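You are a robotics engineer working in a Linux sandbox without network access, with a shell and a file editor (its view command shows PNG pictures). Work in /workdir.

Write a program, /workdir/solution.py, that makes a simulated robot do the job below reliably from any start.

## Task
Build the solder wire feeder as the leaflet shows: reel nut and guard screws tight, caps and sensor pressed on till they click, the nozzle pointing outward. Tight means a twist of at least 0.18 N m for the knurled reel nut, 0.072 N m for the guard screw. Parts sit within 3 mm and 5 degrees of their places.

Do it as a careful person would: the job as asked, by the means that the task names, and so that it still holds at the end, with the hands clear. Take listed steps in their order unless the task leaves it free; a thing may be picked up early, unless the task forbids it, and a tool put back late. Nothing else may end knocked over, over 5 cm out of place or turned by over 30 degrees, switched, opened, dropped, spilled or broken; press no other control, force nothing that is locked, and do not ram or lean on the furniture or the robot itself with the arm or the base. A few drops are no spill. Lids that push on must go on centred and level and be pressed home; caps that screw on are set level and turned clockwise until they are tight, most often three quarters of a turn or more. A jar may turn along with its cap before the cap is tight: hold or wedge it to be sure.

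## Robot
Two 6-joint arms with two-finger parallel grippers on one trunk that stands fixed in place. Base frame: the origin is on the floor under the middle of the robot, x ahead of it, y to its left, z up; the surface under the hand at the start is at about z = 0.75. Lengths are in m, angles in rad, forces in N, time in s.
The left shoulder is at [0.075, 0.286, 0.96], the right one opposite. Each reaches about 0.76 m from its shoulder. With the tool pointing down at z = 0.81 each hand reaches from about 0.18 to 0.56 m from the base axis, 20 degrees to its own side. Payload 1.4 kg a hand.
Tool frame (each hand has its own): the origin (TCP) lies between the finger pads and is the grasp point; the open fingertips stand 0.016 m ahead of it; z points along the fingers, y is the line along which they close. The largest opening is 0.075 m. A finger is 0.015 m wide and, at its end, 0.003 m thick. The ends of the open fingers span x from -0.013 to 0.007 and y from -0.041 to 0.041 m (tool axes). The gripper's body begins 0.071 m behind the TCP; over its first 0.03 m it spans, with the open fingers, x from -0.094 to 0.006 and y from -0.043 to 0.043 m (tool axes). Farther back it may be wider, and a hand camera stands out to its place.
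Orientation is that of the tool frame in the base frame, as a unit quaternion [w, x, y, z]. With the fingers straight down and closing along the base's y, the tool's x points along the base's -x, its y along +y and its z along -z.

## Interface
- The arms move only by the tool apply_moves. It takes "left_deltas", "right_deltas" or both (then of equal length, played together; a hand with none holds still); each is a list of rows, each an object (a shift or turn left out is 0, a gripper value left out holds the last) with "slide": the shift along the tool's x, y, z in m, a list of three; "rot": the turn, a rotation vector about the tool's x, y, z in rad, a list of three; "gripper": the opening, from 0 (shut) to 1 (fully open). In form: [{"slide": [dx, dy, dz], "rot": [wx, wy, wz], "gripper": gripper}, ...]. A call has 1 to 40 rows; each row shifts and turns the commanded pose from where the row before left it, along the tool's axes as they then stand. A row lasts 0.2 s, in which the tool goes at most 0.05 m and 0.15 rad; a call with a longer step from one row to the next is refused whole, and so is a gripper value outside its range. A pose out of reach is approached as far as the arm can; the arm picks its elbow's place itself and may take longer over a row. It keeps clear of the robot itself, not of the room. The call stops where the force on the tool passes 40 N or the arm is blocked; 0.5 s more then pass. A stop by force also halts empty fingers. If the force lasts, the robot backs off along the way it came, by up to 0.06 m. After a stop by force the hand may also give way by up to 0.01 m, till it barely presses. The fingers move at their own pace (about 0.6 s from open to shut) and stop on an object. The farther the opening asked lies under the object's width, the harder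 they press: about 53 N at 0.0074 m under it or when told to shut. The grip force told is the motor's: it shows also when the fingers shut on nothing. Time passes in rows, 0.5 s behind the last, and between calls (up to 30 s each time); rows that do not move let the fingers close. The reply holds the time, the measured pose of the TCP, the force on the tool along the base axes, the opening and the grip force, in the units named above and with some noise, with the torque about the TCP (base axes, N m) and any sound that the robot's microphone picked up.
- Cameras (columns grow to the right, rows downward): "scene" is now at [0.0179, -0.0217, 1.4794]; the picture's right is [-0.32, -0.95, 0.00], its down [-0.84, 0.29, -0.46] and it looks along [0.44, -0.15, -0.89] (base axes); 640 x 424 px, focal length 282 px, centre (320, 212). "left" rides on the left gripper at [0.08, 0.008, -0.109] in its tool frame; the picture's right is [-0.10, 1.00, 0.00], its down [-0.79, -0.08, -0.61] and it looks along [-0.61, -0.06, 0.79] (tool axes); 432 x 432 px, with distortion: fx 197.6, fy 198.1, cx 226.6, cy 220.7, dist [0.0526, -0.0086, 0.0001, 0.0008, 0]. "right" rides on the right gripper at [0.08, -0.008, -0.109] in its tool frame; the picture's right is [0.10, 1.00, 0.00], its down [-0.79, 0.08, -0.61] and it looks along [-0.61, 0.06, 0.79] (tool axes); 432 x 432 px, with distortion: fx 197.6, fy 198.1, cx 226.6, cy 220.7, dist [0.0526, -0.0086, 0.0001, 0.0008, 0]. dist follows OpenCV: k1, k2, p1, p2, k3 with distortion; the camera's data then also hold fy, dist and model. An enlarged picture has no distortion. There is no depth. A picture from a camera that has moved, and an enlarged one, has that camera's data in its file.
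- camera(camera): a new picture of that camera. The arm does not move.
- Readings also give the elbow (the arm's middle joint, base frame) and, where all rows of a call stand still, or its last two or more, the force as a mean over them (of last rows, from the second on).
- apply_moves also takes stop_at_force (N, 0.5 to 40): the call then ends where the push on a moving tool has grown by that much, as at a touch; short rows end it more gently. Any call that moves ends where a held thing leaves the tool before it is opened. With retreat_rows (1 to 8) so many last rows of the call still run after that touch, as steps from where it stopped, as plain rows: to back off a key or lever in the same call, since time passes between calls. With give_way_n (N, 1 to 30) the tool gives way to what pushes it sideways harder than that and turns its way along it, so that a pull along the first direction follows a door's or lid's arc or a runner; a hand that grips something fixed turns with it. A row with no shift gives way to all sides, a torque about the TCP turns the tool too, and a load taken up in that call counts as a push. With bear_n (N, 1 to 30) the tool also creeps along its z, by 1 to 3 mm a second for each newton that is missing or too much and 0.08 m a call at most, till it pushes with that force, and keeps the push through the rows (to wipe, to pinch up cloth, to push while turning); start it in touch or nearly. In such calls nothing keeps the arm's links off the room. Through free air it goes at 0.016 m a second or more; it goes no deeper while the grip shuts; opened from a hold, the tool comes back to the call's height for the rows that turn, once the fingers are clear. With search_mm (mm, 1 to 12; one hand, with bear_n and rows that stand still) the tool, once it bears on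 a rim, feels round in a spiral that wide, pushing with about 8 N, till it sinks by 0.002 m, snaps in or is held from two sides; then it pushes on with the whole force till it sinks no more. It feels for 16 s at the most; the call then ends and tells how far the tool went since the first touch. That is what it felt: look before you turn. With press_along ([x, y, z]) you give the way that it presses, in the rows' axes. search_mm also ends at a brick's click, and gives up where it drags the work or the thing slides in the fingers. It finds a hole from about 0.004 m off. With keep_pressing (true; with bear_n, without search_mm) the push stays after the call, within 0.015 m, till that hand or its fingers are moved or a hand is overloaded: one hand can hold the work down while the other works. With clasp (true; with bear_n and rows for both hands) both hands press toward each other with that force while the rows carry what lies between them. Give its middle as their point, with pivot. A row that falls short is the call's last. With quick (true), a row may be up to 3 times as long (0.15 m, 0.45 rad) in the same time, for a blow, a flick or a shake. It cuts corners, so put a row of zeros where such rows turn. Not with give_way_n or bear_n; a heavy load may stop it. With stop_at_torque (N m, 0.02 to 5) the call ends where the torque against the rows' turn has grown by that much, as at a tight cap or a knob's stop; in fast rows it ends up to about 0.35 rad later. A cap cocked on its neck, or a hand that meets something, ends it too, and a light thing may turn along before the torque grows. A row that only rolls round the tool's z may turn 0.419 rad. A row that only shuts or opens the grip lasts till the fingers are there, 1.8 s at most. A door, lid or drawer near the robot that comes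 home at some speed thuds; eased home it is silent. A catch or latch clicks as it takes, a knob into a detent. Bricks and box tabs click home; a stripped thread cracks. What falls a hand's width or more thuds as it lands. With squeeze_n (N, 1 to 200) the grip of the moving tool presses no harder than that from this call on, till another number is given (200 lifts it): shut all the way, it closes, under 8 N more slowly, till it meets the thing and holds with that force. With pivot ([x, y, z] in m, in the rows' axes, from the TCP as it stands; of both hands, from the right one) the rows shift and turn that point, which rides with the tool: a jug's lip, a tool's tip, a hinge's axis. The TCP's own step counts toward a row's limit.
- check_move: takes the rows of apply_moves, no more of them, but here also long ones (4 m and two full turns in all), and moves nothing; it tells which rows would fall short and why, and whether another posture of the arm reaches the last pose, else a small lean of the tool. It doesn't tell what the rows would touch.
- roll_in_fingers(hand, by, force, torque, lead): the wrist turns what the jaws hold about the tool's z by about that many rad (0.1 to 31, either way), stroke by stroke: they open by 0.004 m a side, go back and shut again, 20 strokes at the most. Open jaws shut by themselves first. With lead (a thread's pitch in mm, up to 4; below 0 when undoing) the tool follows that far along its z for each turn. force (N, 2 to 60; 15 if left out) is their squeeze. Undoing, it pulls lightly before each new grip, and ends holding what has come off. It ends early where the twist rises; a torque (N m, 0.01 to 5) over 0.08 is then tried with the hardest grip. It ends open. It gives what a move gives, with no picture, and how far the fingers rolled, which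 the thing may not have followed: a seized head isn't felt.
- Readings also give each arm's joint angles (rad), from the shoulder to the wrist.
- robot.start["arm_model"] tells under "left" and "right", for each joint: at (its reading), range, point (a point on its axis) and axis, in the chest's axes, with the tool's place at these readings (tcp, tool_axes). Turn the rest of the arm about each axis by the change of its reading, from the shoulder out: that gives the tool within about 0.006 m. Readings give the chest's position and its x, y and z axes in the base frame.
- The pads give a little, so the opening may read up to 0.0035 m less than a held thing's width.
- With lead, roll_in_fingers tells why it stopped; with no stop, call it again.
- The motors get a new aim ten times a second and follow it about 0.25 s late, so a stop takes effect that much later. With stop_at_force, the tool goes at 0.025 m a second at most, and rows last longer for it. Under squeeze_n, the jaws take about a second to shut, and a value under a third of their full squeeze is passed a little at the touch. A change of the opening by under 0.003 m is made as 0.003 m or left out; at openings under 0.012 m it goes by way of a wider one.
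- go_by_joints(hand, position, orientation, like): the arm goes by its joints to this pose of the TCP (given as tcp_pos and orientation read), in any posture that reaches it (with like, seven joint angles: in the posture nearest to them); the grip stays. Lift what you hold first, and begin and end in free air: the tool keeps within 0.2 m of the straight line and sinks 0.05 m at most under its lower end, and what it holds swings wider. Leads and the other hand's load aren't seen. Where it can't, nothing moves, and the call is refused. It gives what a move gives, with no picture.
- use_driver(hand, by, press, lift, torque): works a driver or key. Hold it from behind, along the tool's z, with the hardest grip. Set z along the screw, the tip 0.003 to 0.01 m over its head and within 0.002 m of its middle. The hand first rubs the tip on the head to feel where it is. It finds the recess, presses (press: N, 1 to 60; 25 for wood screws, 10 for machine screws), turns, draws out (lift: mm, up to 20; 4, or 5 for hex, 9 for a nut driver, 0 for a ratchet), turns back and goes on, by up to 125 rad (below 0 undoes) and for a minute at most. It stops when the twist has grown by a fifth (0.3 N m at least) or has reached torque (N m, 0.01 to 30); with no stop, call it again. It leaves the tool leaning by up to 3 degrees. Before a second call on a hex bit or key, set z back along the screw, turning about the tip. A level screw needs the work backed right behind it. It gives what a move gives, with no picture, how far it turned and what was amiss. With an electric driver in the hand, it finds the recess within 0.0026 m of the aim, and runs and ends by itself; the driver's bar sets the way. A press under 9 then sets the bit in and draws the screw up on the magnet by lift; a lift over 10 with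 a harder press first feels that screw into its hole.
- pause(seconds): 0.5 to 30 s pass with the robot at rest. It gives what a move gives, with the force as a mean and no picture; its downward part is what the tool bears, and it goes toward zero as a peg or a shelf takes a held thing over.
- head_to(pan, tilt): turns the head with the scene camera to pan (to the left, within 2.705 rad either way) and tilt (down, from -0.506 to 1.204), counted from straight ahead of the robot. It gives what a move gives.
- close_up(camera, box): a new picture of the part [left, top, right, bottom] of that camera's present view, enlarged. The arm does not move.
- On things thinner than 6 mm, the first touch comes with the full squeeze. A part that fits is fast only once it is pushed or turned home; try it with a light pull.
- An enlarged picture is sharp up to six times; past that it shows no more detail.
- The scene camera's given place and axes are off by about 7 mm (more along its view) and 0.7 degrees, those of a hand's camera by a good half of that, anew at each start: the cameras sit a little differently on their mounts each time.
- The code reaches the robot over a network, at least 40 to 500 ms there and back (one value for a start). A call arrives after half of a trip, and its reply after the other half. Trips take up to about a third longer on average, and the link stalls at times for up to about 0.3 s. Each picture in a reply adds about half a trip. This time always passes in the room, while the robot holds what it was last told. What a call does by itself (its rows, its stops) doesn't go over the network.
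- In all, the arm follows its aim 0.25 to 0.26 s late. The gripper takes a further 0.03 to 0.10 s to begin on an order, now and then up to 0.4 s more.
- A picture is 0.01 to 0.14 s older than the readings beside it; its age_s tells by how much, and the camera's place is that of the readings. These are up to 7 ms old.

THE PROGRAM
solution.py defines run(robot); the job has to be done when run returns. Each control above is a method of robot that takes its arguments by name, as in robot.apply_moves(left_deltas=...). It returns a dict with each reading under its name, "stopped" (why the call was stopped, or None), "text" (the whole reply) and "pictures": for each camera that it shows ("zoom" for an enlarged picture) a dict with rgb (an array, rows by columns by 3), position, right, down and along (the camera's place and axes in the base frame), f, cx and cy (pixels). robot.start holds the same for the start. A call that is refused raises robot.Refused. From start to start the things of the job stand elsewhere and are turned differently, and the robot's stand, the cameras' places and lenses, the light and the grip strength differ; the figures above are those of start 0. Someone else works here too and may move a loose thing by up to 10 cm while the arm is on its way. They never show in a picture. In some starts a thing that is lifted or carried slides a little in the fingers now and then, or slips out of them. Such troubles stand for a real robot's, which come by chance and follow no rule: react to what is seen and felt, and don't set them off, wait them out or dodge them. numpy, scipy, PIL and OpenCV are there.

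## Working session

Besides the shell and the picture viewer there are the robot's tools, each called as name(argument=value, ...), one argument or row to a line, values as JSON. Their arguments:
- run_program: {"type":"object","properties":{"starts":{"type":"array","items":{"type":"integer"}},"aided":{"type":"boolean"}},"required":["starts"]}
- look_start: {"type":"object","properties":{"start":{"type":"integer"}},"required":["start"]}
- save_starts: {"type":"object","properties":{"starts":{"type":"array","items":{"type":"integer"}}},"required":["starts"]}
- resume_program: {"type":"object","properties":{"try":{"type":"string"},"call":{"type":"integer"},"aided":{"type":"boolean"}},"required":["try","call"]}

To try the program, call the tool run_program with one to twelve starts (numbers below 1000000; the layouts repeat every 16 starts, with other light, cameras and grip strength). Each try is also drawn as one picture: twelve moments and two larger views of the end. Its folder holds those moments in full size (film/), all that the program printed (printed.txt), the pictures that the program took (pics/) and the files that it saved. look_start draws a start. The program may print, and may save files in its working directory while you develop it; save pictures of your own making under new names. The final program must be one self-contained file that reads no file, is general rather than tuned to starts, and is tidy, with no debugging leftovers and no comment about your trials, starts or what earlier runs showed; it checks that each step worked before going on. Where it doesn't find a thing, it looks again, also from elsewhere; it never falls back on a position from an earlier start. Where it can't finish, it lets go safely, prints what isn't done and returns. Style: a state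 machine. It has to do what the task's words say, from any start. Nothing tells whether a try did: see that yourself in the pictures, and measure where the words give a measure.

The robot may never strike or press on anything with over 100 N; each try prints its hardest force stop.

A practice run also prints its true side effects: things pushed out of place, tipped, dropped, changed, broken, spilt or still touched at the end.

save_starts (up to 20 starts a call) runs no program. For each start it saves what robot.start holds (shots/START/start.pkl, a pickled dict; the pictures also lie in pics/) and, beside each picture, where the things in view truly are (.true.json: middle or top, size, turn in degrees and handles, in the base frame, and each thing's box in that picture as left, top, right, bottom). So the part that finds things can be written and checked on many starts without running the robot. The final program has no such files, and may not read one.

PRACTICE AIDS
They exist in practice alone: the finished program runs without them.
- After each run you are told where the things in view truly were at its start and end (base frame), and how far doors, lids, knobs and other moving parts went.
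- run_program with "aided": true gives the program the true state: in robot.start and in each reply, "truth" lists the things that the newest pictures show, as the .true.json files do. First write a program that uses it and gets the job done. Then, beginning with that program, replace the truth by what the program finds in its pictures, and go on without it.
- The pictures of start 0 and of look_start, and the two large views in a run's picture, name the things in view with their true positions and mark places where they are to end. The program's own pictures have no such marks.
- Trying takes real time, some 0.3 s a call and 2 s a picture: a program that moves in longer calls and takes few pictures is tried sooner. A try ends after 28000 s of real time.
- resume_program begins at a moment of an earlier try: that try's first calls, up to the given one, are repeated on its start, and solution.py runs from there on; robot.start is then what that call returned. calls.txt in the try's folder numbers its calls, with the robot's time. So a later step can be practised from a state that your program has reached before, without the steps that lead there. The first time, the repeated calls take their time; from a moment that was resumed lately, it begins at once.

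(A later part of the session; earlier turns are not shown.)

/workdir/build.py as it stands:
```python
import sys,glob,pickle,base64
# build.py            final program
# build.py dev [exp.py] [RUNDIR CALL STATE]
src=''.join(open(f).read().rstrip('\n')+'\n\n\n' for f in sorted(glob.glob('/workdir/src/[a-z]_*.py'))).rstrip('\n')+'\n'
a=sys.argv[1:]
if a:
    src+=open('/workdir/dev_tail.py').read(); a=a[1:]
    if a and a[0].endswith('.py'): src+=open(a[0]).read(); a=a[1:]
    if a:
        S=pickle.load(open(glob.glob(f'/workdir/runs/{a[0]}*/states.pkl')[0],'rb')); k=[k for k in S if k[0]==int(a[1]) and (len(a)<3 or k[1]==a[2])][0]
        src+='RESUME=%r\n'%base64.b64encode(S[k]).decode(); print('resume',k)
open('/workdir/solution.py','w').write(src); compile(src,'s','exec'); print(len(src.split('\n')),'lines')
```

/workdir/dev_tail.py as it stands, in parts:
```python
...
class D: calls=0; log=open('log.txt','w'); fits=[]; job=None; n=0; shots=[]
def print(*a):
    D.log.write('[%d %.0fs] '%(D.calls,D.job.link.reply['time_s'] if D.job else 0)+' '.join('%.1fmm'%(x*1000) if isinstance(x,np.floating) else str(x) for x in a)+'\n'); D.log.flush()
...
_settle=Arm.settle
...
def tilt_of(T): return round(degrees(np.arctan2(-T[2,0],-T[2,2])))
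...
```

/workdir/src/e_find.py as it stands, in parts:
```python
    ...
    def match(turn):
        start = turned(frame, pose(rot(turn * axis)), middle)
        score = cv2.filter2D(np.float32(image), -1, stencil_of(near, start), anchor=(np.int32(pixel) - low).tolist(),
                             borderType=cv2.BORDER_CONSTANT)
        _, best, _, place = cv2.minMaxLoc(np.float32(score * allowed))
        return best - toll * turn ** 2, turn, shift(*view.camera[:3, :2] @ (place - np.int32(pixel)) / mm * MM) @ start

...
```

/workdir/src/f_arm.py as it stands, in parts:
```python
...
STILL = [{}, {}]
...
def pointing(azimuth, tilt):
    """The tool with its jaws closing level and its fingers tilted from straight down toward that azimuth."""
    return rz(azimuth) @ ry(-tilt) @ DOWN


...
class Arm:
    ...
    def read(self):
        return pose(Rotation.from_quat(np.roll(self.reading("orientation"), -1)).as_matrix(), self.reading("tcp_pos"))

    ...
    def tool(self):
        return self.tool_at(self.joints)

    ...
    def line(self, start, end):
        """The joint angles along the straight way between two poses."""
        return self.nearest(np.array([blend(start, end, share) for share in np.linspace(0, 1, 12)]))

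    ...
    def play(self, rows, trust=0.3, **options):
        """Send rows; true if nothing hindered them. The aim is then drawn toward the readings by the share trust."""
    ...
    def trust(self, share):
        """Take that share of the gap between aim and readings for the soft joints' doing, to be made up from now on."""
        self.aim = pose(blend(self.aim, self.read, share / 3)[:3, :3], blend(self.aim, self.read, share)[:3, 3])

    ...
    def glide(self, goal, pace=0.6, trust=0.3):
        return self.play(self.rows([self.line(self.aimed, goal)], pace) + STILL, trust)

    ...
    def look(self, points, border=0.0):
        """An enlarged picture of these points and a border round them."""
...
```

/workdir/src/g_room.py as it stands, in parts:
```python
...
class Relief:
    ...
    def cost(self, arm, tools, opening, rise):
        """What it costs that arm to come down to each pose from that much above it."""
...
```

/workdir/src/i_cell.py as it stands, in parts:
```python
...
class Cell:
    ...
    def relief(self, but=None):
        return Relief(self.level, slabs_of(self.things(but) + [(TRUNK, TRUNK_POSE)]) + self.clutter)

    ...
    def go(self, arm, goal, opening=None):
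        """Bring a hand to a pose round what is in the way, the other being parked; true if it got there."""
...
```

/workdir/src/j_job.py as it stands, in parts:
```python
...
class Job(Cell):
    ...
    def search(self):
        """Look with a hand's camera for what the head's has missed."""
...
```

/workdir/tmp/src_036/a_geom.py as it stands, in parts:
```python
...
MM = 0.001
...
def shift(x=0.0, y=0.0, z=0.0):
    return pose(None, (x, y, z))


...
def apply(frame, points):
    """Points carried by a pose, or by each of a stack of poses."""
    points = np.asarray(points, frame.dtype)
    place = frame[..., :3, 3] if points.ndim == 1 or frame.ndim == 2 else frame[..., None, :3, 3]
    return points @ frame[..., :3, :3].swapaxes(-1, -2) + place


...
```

View /workdir/tmp/a.png

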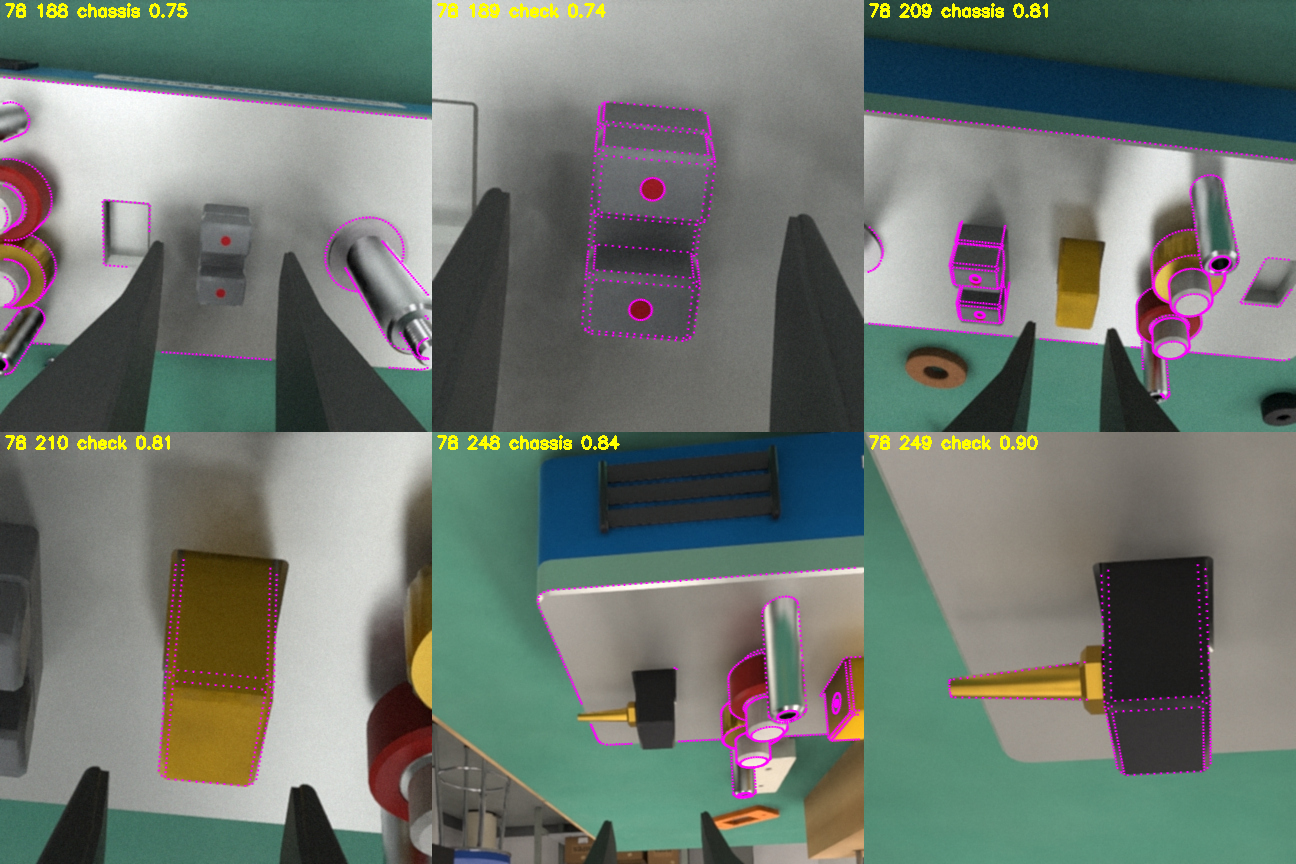

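```bash
cd /workdir && cat > exp.py <<'E'
def line_up(self, goal, across, upward, tries=4, gain=0.8, drop=7*MM):
    for n in range(tries):
        above = shift(z=drop) @ goal
        rows=self.rows([self.line(self.aimed, above), self.line(above, goal)], 0.3)
        self.play(rows + STILL, 0.0)
        miss = self.tool[:3, 3] - goal[:3, 3]
        print('      try',miss*1000)
        if norm(miss[:2]) < across and abs(miss[2]) < upward: break
        self.trust(gain)
def hook(job,state):
    rnd=np.random.default_rng(1); arm=job.arms[0]; relief=job.relief(); done=0
    while done<9:
        tilt=radians([49,-39,0,49,30,-51,69,10,49][done]); T=pointing(rnd.uniform(-pi,pi),tilt); T[:3,3]=rnd.uniform(.28,.58),rnd.uniform(-.28,-.05),.89
        if relief.cost(arm,T[None],.02,.03)[0]>2.5 or relief.cost(arm,(shift(z=-.012)@T)[None],.02,.03)[0]>2.5: continue
        done+=1; print('POSE',tilt_of(T),T[:3,3]*1000)
        for mode in 'AB':
            job.go(arm,shift(.01,.01,.06)@T,.02); job.go(arm,shift(z=.015)@T,.02); c=D.calls; t=job.link.reply['time_s']
            if mode=='A': _settle(arm,T,.6*MM,1.5*MM,4)
            else: line_up(arm,T,.5*MM,1.5*MM)
            a=(arm.tool-T)[:3,3]*1000; n=D.calls-c; t=job.link.reply['time_s']-t
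            arm.glide(shift(z=-4*MM)@T,.07,0.0); b=(arm.tool-shift(z=-4*MM)@T)[:3,3]*1000
            arm.glide(shift(z=-7*MM)@T,.07,0.0); c=(arm.tool-shift(z=-7*MM)@T)[:3,3]*1000
            print(mode,n,'%.0fs'%t,a,b,c,'lat %.1f %.1f %.1f'%(norm(a[:2]),norm(b[:2]),norm(c[:2])))
    return None
E
python build.py dev exp.py 036_start80 29 pick
```

```text
resume (29, 'pick')
2512 lines
```

resume_program(
  try="runs/036_start80",
  call=29,
)

```text
start 80: the program ran to its end; ended at 317 s after 126 calls; force stops 0; side effects: none; picture: runs/039_start80/film.png
truly, at the start (base frame, m): feeder chassis middle [0.345, -0.157, 0.806], turned 57.0 degrees; brake disc middle [0.265, 0.023, 0.754], turned 34.0 degrees; solder wire reel middle [0.506, -0.242, 0.768], turned 106.0 degrees; reel collar middle [0.51, -0.09, 0.755], turned -80.0 degrees; drive roller middle [0.202, -0.263, 0.756], turned 149.0 degrees; pinch roller middle [0.199, -0.191, 0.756], turned 81.0 degrees; inlet guide middle [0.296, 0.139, 0.764], turned -72.0 degrees; outlet nozzle middle [0.316, 0.088, 0.764], turned 99.0 degrees; roller guard middle [0.359, -0.509, 0.754], turned -161.0 degrees; knurled reel nut middle [0.421, 0.032, 0.757], turned 78.0 degrees; roller cap middle [0.277, -0.313, 0.755], turned 87.0 degrees; roller cap middle [0.362, -0.398, 0.755], turned 100.0 degrees; wire sensor middle [0.507, 0.018, 0.758], turned 120.0 degrees; guard screw middle [0.338, -0.341, 0.753], turned 145.0 degrees; electric cross screwdriver middle [0.514, -0.37, 0.909], turned -90.0 degrees; way bar (green end pushed in: it drives in; red: o middle [0.509, -0.37, 0.858], slid to 0.005 (shut -0.005, open 0.005)
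truly, at the end (base frame, m): feeder chassis middle [0.345, -0.157, 0.806], turned 57.0 degrees; brake disc middle [0.265, 0.023, 0.754], turned 34.0 degrees; solder wire reel middle [0.506, -0.242, 0.768], turned 106.0 degrees; reel collar middle [0.51, -0.09, 0.755], turned -80.0 degrees; drive roller middle [0.202, -0.263, 0.756], turned 149.0 degrees; pinch roller middle [0.199, -0.191, 0.756], turned 81.0 degrees; inlet guide middle [0.296, 0.139, 0.764], turned -72.0 degrees; outlet nozzle middle [0.316, 0.088, 0.764], turned 99.0 degrees; roller guard middle [0.359, -0.509, 0.754], turned -161.0 degrees; knurled reel nut middle [0.421, 0.032, 0.757], turned 78.0 degrees; roller cap middle [0.277, -0.313, 0.755], turned 87.0 degrees; roller cap middle [0.362, -0.398, 0.755], turned 100.0 degrees; wire sensor middle [0.507, 0.018, 0.758], turned 120.0 degrees; guard screw middle [0.318, -0.531, 0.753], turned 127.0 degrees; guard screw middle [0.338, -0.341, 0.753], turned 145.0 degrees; way bar (green end pushed in: it drives in; red: o middle [0.509, -0.37, 0.858], slid to 0.005 (shut -0.005, open 0.005)
truly, parts that move: way bar (green end pushed in: it drives in; red: o slides from -5 (shut) to 5 (open) mm: 5 at the start, 5 to 5 on the way, 5 at the end
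[] left 17 calls 155 sim 317s real 267s
```

```bash
cd /workdir && python lg.py 039_start80 0 2000 | cut -c1-150
```

```text
29 POSE 49 [565.1 -246.8 890]
36 A 2 3s [-0.4 0.1 0.1] [-0.2 -0.2 0.6] [-0.5 -0.2 0.3] lat 0.4 0.3 0.5
39 try [-0.1 -0.2 2]
40 try [0 0.5 -0.1]
41 try [-0.4 -0.5 -1.1]
42 try [-0.7 -0.7 1.3]
44 B 4 8s [-0.7 -0.7 1.3] [0.1 0.8 0.1] [-0.1 0.9 -0.9] lat 0.9 0.8 1.0
44 POSE -39 [402.8 -153.6 890]
49 A 1 2s [-0.3 -0.2 -0.3] [0.5 0.2 0] [-0.4 0 -0.2] lat 0.3 0.5 0.4
52 try [0.2 0 1.5]
54 B 1 2s [0.2 0 1.5] [-0.6 -0.7 1.3] [0 0.2 1.7] lat 0.2 0.9 0.2
54 POSE 0 [516.5 -210.3 890]
58 settle 3 False [27.9 4.1 -48.8] [0.4 -4 0.2]
65 A 4 6s [-0.1 -0.6 -0.8] [-0.2 0.4 0.4] [-0.6 0.3 0.6] lat 0.6 0.5 0.7
69 settle 3 False [27.8 3.9 -49.5] [0.6 -4.3 0.2]
71 try [-0.4 -0.6 -0.4]
72 try [0.1 0.5 1.1]
74 B 2 4s [0.1 0.5 1.1] [-0.3 1.1 -0.1] [-0.5 0.7 0.8] lat 0.5 1.1 0.9
74 POSE 49 [463.9 -69 890]
80 A 2 3s [0.1 0 0.9] [0.4 0.3 0.4] [0.3 0.6 0.1] lat 0.1 0.5 0.6
83 try [-0.7 -0.8 1.2]
84 try [0.4 -0.3 0.4]
85 try [0.5 0.9 0]
86 try [-0.6 -0.5 -1.7]
88 B 4 8s [-0.6 -0.5 -1.7] [-0.3 -0.8 -1.7] [0.5 0.1 0.5] lat 0.7 0.8 0.5
88 POSE 30 [358 -86.8 890]
93 A 1 2s [-0.5 0.1 0.6] [0.3 0.1 1.1] [-0.7 0.2 0.9] lat 0.6 0.3 0.7
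96 try [0.6 -0.4 1.3]
97 try [-0.6 0.4 0.8]
98 try [0.7 0.5 0.3]
99 try [0.8 0.1 -0.7]
101 B 4 8s [0.8 0.1 -0.7] [-0.4 0.4 0.6] [-0.8 0.2 0.3] lat 0.8 0.5 0.8
101 POSE -51 [543 -171.5 890]
108 A 3 5s [0.2 0.4 -0.3] [-0.1 0.2 0.8] [-0.7 -0.4 -0.9] lat 0.4 0.3 0.8
111 try [0.6 -0.5 2.9]
112 try [0.5 -0.3 -0.4]
113 try [0.2 -0.2 0.3]
115 B 3 6s [0.2 -0.2 0.3] [-1.1 0 -0.2] [-0.8 0.2 -0.2] lat 0.3 1.1 0.8
115 POSE 69 [333.6 -188.9 890]
122 A 3 5s [0 0.2 -0.1] [0.1 -0.1 0.7] [0.1 0.6 -0.1] lat 0.2 0.1 0.6
125 try [0.1 0.1 1]
127 B 1 2s [0.1 0.1 1] [0.2 0.2 0.9] [-0.4 -0.1 1.4] lat 0.2 0.3 0.4
127 POSE 10 [476.2 -180.8 890]
134 A 3 5s [0.2 -0.2 -1.1] [1 -0.2 1.9] [0 -0.1 1.3] lat 0.2 1.0 0.1
137 try [-0.7 -0.1 0.9]
138 try [0.8 0.3 0]
139 try [1.2 0.3 1.2]
140 try [-0.5 -0.7 -1.7]
142 B 4 8s [-0.5 -0.7 -1.7] [0 -0.4 0.5] [-0.4 0.2 0.8] lat 0.8 0.4 0.4
142 POSE 49 [443.1 -234.9 890]
147 A 1 2s [0.2 -0.3 0.9] [0.2 -0.3 0.8] [0 -0.2 1.1] lat 0.3 0.4 0.2
150 try [0.1 0.6 1.4]
151 try [0 -0.8 -0.2]
152 try [0 0.6 0.3]
153 try [1.4 -0.3 0.5]
155 B 4 8s [1.4 -0.3 0.5] [-0.3 -0.4 -0.1] [-1.4 -0.3 -0.4] lat 1.4 0.5 1.4
```

```bash
cd /workdir && cat > exp.py <<'E'
def hook(job,state):
    np.set_printoptions(precision=2)
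    rnd=np.random.default_rng(1); arm=job.arms[0]; relief=job.relief(); done=0
    while done<2:
        tilt=radians([49,-39,0,49,30,-51,69,10,49][done]); T=pointing(rnd.uniform(-pi,pi),tilt); T[:3,3]=rnd.uniform(.28,.58),rnd.uniform(-.28,-.05),.89
        if relief.cost(arm,T[None],.02,.03)[0]>2.5 or relief.cost(arm,(shift(z=-.012)@T)[None],.02,.03)[0]>2.5: continue
        done+=1; print('POSE',tilt_of(T),T[:3,3]*1000)
        job.go(arm,shift(z=.015)@T,.02); _settle(arm,T,.6*MM,1.5*MM,2)
        def series(name,f,n=8):
            R=[]
            for k in range(n): f(k); R.append((arm.tool-arm.aimed)[:3,3]*1000)
            R=np.array(R); print(name,'mean',R.mean(0),'sd',R.std(0),'\n',R.T)
        series('pause',lambda k:job.link('pause',seconds=.5))
        series('look',lambda k:arm.look(apply(arm.tool,[(0,0,.02)]),.01),4)
        series('still',lambda k:arm.play(STILL,0.))
        series('tiny',lambda k:arm.glide(shift(z=-.0007)@arm.aimed,.07,0.))
        series('pause',lambda k:job.link('pause',seconds=.5),4)
    return None
E
python build.py dev exp.py 036_start80 29 pick
```

```text
resume (29, 'pick')
2506 lines
```

resume_program(
  try="runs/036_start80",
  call=29,
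)

```text
start 80: the program ran to its end; ended at 155 s after 70 calls; force stops 0; side effects: none; picture: runs/040_start80/film.png
truly, at the start (base frame, m): feeder chassis middle [0.345, -0.157, 0.806], turned 57.0 degrees; brake disc middle [0.265, 0.023, 0.754], turned 34.0 degrees; solder wire reel middle [0.506, -0.242, 0.768], turned 106.0 degrees; reel collar middle [0.51, -0.09, 0.755], turned -80.0 degrees; drive roller middle [0.202, -0.263, 0.756], turned 149.0 degrees; pinch roller middle [0.199, -0.191, 0.756], turned 81.0 degrees; inlet guide middle [0.296, 0.139, 0.764], turned -72.0 degrees; outlet nozzle middle [0.316, 0.088, 0.764], turned 99.0 degrees; roller guard middle [0.359, -0.509, 0.754], turned -161.0 degrees; knurled reel nut middle [0.421, 0.032, 0.757], turned 78.0 degrees; roller cap middle [0.277, -0.313, 0.755], turned 87.0 degrees; roller cap middle [0.362, -0.398, 0.755], turned 100.0 degrees; wire sensor middle [0.507, 0.018, 0.758], turned 120.0 degrees; guard screw middle [0.338, -0.341, 0.753], turned 145.0 degrees; electric cross screwdriver middle [0.514, -0.37, 0.909], turned -90.0 degrees; way bar (green end pushed in: it drives in; red: o middle [0.509, -0.37, 0.858], slid to 0.005 (shut -0.005, open 0.005)
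truly, at the end (base frame, m): feeder chassis middle [0.345, -0.157, 0.806], turned 57.0 degrees; brake disc middle [0.265, 0.023, 0.754], turned 34.0 degrees; solder wire reel middle [0.506, -0.242, 0.768], turned 106.0 degrees; reel collar middle [0.51, -0.09, 0.755], turned -80.0 degrees; drive roller middle [0.202, -0.263, 0.756], turned 149.0 degrees; pinch roller middle [0.199, -0.191, 0.756], turned 81.0 degrees; inlet guide middle [0.296, 0.139, 0.764], turned -72.0 degrees; outlet nozzle middle [0.316, 0.088, 0.764], turned 99.0 degrees; roller guard middle [0.359, -0.509, 0.754], turned -161.0 degrees; knurled reel nut middle [0.421, 0.032, 0.757], turned 78.0 degrees; roller cap middle [0.277, -0.313, 0.755], turned 87.0 degrees; roller cap middle [0.362, -0.398, 0.755], turned 100.0 degrees; wire sensor middle [0.507, 0.018, 0.758], turned 120.0 degrees; guard screw middle [0.318, -0.531, 0.753], turned 127.0 degrees; guard screw middle [0.338, -0.341, 0.753], turned 145.0 degrees; electric cross screwdriver middle [0.514, -0.37, 0.909], turned -90.0 degrees
truly, parts that move: way bar (green end pushed in: it drives in; red: o slides from -5 (shut) to 5 (open) mm: 5 at the start, 5 to 5 on the way, 5 at the end
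[] left 17 calls 99 sim 155s real 122s
```

```bash
cd /workdir && cat runs/040_start80/log.txt | cut -c1-150
```

```text
[29 56s] POSE 49 [ 565.14 -246.84  890.  ]
[41 80s] pause mean [-0.2   0.41 -0.43] sd [0.08 0.05 0.11] 
 [[-0.11 -0.11 -0.11 -0.21 -0.21 -0.21 -0.31 -0.31]
 [ 0.43  0.43  0.43  0.43  0.43  0.43  0.33  0.33]
 [-0.27 -0.27 -0.37 -0.47 -0.56 -0.56 -0.46 -0.46]]
[45 80s] look mean [-0.31  0.33 -0.46] sd [0. 0. 0.] 
 [[-0.31 -0.31 -0.31 -0.31]
 [ 0.33  0.33  0.33  0.33]
 [-0.46 -0.46 -0.46 -0.46]]
[53 91s] still mean [-0.32  0.23 -0.78] sd [0.06 0.   0.12] 
 [[-0.21 -0.31 -0.31 -0.31 -0.31 -0.31 -0.41 -0.41]
 [ 0.23  0.23  0.23  0.23  0.23  0.23  0.23  0.23]
 [-0.57 -0.67 -0.76 -0.76 -0.76 -0.86 -0.86 -0.96]]
[61 104s] tiny mean [-1.01 -0.28 -0.63] sd [0.3  0.29 0.52] 
 [[-1.12 -0.72 -0.72 -0.52 -1.24 -1.43 -1.24 -1.15]
 [-0.79  0.02  0.02 -0.08 -0.09 -0.29 -0.59 -0.49]
 [-1.55 -0.76 -0.16  0.14 -0.44 -0.56 -1.25 -0.44]]
[65 109s] pause mean [-1.07 -0.49 -0.44] sd [0.04 0.   0.  ] 
 [[-1.15 -1.05 -1.05 -1.05]
 [-0.49 -0.49 -0.49 -0.49]
 [-0.44 -0.44 -0.44 -0.44]]
[65 109s] POSE -39 [ 402.76 -153.59  890.  ]
[75 126s] pause mean [-0.25 -0.41 -0.64] sd [0.05 0.07 0.11] 
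 [[-0.21 -0.21 -0.2  -0.2  -0.3  -0.3  -0.31 -0.3 ]
 [-0.3  -0.3  -0.39 -0.39 -0.39 -0.49 -0.49 -0.49]
 [-0.45 -0.55 -0.56 -0.66 -0.66 -0.76 -0.75 -0.75]]
[79 126s] look mean [-0.3  -0.49 -0.75] sd [0. 0. 0.] 
 [[-0.3  -0.3  -0.3  -0.3 ]
 [-0.49 -0.49 -0.49 -0.49]
 [-0.75 -0.75 -0.75 -0.75]]
[87 137s] still mean [-0.3  -0.57 -0.93] sd [0.   0.04 0.04] 
 [[-0.3  -0.3  -0.3  -0.3  -0.3  -0.3  -0.3  -0.3 ]
 [-0.49 -0.49 -0.59 -0.59 -0.59 -0.59 -0.59 -0.59]
 [-0.85 -0.85 -0.95 -0.95 -0.95 -0.95 -0.95 -0.95]]
[95 150s] tiny mean [-0.32  0.42 -0.03] sd [0.32 0.3  0.24] 
 [[-0.52 -0.22 -0.14 -0.02  0.06 -0.45 -0.24 -1.03]
 [ 0.21  0.    0.41  0.51  0.81  0.71  0.71 -0.01]
 [-0.46 -0.25 -0.14  0.04  0.15  0.15  0.34 -0.05]]
[99 155s] pause mean [-1.11 -0.11 -0.17] sd [0.05 0.   0.05] 
 [[-1.03 -1.14 -1.14 -1.13]
 [-0.11 -0.12 -0.12 -0.11]
 [-0.15 -0.14 -0.14 -0.26]]
```

```bash
cd /workdir; python - <<'E'
import re,glob
for f in sorted(glob.glob('/workdir/runs/03[368]_start*/log.txt')):
    L=open(f).read().split('\n'); out=[]; st=''
    for i,l in enumerate(L):
        m=re.match(r'\[(\d+) \d+s\] ([A-Z_]{4,})\b',l)
        if m: st=m[2]
        if 'mouth' in l:
            v=[float(x) for x in re.search(r'mouth \[(.*?)\]',l)[1].split()]; q=L[i-1].split('seated')[1]; r=[float(x) for x in re.findall(r'\[(.*?)\]',q)[1].split()]
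            out.append('%s %s m%.1f r%.0f'%(st[0],q.split()[0][1:],(v[0]**2+v[1]**2)**.5,(r[0]**2+r[1]**2)**.5))
        if '   depth' in l: out[-1]+=' d'+l.split()[-1][:-2]
    print(f[14:25],' | '.join(out[:14]))
E
python lg.py 038_start75 296 308 | cut -c1-150; python lg.py 038_start78 276 334 | cut -c1-150
```

```text
033_start64 H .76 m0.5 r0 | S .82 m0.6 r1 d3.2 | C .78 m0.4 r0 | H .74 m0.7 r0 | S .84 m0.9 r0 d3.2 | C .79 m0.4 r1
033_start67 H .87 m0.9 r0 | H .86 m1.1 r1 | S .91 m0.4 r1 d4.6 | C .76 m0.9 r0 | H .78 m0.6 r1 | S .89 m0.9 r0 d4.1 | C .84 m0.5 r1
033_start68 H .78 m1.0 r0 | S .97 m0.8 r1 d4.3 | C .86 m0.7 r0 | H .92 m0.6 r1 | S .99 m1.0 r3 d4.2 | C .99 m0.1 r1
033_start69 H .85 m0.4 r0 | S .89 m0.3 r1 d3.2 | C .84 m0.5 r0 | H .90 m0.6 r1 | S .80 m0.4 r0 d1.1 | H .89 m0.4 r0 | S .81 m0.3 r0 d-0.4 | H .91 m0.5 r1 | S .95 m0.5 r0 d-0.3 | H .94 m0.5 r0 | S .86 m0.4 r0 d1.2 | H .89 m0.2 r0 | S .85 m0.3 r0 d2.5 | C .81 m0.3 r0
036_start70 H .85 m0.7 r0 | S .87 m1.0 r0 d3.0 | C .90 m0.6 r0
036_start71 H .96 m0.3 r1 | S .95 m0.8 r1 d0.7 | H .99 m0.1 r1 | S .98 m0.6 r2 d1.6 | S .95 m0.6 r2 d4.2 | C .99 m0.6 r1 | H .96 m0.9 r0 | H .92 m0.7 r0 | S .99 m0.4 r1 d3.2 | C .95 m0.7 r1
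036_start72 H .80 m0.7 r0 | S .77 m1.1 r0 d3.1 | C .83 m1.1 r1 | H .81 m1.8 r0 | S .92 m1.7 r0 d3.5 | C .90 m1.7 r0
036_start80 H .80 m0.6 r0 | S .92 m0.4 r0 d2.5 | C .77 m0.4 r0 | H .86 m0.3 r1 | S .96 m0.4 r7 d-0.1 | H .81 m0.1 r1 | S .98 m1.3 r11 d0.1 | H .96 m1.1 r10 | S .98 m1.2 r9 d3.6 | S .99 m0.4 r0 d3.9 | C .84 m0.0 r1
038_start73 H .92 m0.4 r0 | S .86 m0.2 r0 d2.8 | C .94 m0.1 r0 | H .82 m0.6 r0 | S .78 m0.6 r0 d3.7 | C .80 m0.0 r0
038_start75 H .84 m0.4 r0 | S .78 m0.6 r2 d-0.2 | H .85 m0.6 r1 | H .87 m0.4 r1 | S .85 m0.6 r0 d3.9 | C .81 m0.4 r1 | H .79 m0.6 r0 | S .85 m0.8 r1 d3.8 | C .81 m0.7 r0
038_start77 H .90 m0.9 r0 | S .83 m0.6 r1 d4.1 | C .90 m0.5 r0 | H .81 m0.9 r0 | S .98 m0.6 r0 d3.5 | C .78 m0.7 r0
038_start78 H .82 m0.3 r1 | S .82 m1.5 r13 d1.7 | H .72 m2.7 r27 | S .74 m2.6 r27 d1.4 | H .66 m3.0 r24 | S .84 m2.7 r26 d2.0 | S .83 m1.6 r23 d2.2 | S .77 m2.6 r23 d2.3 | S .74 m1.3 r22 d2.3 | C .79 m0.6 r15 | H .65 m1.8 r21 | H .62 m1.2 r19 | S .75 m1.6 r18 d1.9 | S .66 m1.4 r17 d3.4
296 at [0.5 0 3.4] [0.7 0.1 -0.6] [-1.4 1.1 3.3]
296 STEER 
297 chassis right 0.82 1702 [-0.3 -1.3 -1] [0.4 0.2 -0.1]
298 seated 0.78 [-0.1 0.9 1.3] [1.7 0.7 0.2]
298 mouth [0.2 0.6 0]
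298 depth -0.2mm
298 WITHDRAW 
299 SHOW 
302 profile 0.81 26907.7mm 221.5mm [0.1 0 0.5] [0 7.2 0]
302 REPLAN 
302 HOVER 
304 held guard screw 0.96 w7.8 [-0.5 0.1 1.9] [0 -6.7 0.1]
305 chassis right 0.84 1727 [-0.3 -0.1 0] [0.3 0.1 -0.1]
306 seated 0.85 [0.1 0.6 -0.9] [0.5 0.3 0.2]
306 mouth [0.3 0.5 0]
306 REPLAN 
306 SET_ASIDE 
306 STAGE 
308 held guard screw 0.95 w7.8 [-0.7 0.1 1] [0 -0.2 0]

276 seated 0.82 [0.1 -0.6 -0.7] [0.4 0 0.4]
276 truth-seat [-0.9 -0.6 0] tilt 0 yaw 0
276 PICK guard screw [462 -235.9 752.9] cost 6.0 right tilt 35>35 stage [356 -55]
278 lying guard screw 0.72 [-1 -2 0] [0 0 -1.8]
282 touch 1.6mm 0.6mm [0.9 0.2 -1.9]
284 lying guard screw 0.64 [-1 1.1 0] [0 0 0]
286 MISS 
289 PICK guard screw [458.8 -236.9 753.8] cost 5.9 right tilt 28>28 stage [346.1 -213.2]
291 lying guard screw 0.68 [6.6 -8.5 0] [0 0 5.2]
291 PICK guard screw [466.1 -245.3 753.3] cost 4.8 right tilt 0>0 stage [348.6 -212.3]
293 lying guard screw 0.78 [-0.7 3.5 0] [0 0 -1.8]
296 touch -1.2mm -2.2mm [-3.8 -1.1 7.8]
298 lying guard screw 0.45 [-2.5 2.8 0] [0 0 -166.7]
298 lying guard screw 0.45 [-1.7 3.5 0] [0 0 0]
298 MISS 
301 PICK guard screw [458.3 -225.3 751.1] cost 4.1 right tilt 10>10 stage [346.1 -353.2]
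303 lying guard screw 0.75 [1.8 -0.5 0] [0 0 166.8]
303 PICK guard screw [464.9 -240.7 753.3] cost 4.8 right tilt 0>0 stage [348.6 -212.3]
305 lying guard screw 0.77 [0.3 -1.4 0] [0 0 -0]
309 touch -0.8mm -1.8mm [-1.1 -1.5 6.8]
311 lying guard screw 0.39 [-1.7 1.5 0] [0 0 11.5]
311 lying guard screw 0.39 [-2.1 4.9 0] [0 0 -0]
311 MISS 
314 PICK guard screw [465.5 -243 751.5] cost 6.0 right tilt 28>28 stage [346.1 -213.2]
316 lying guard screw 0.62 [0.2 -1.2 0] [0 0 -0]
316 lying guard screw 0.52 [1.1 -4.5 0] [0 0 0]
319 touch -0.5mm -1.5mm [-0.1 0.1 5.8]
321 lying guard screw 0.52 [-1 1.4 0] [0 0 1.8]
321 lying guard screw 0.40 [0.6 -3.9 0] [0 0 0]
325 settle 4 True [0.6 -0.3 0.1] [0 -0.1 -0.2]
327 STAGE 
329 held guard screw 0.89 w7.7 [1.5 -0.2 -0.5] [-0.3 -0.3 -0.9]
331 put [-1.4 -0.1 -1.6] [0.1 0.1 0.4] [-3.3 -0.3 10.1]
334 PICK guard screw [346.1 -213.2 752.3] cost 1.2 right tilt -30>49 mount
```

```bash
cd /workdir && ls && wc -l src/*.py
```

```text
build.py
dev_tail.py
dimfit.py
dv.py
e1.py
e2.py
e3.py
e4.py
ed.py
exp.py
exp_cm.py
exp_n.py
fast.py
kin0.py
lg.py
lim.py
mont.py
only.py
ortho.py
p1.py
p2.py
p3.py
p4.py
p5.py
p6.py
pics
runs
shots
show.py
solution.py
src
start0
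t1.py
t10.py
t11.py
t12.py
t13.py
t14.py
t15.py
t16.py
t17.py
t18.py
t2.py
t20.py
t21.py
t22.py
t23.py
t24.py
t25.py
t26.py
t27.py
t28.py
t29.py
t3.py
t30.py
t31.py
t32.py
t33.py
t34.py
t35.py
t36.py
t37.py
t38.py
t39.py
t4.py
t40.py
t41.py
t42.py
t43.py
t44.py
t45.py
t46.py
t47.py
t48.py
t49.py
t5.py
t50.py
t51.py
t52.py
t53.py
t54.py
t55.py
t56.py
t57.py
t58.py
t59.py
t6.py
t60.py
t7.py
t8.py
t9.py
tmp
truth.py
    94 src/a_geom.py
   115 src/b_shape.py
    99 src/base0.py
   220 src/c_view.py
   199 src/d_models.py
   245 src/e_find.py
   305 src/f_arm.py
   147 src/g_room.py
   249 src/h_plan.py
   249 src/i_cell.py
   510 src/j_job.py
  2432 total
```

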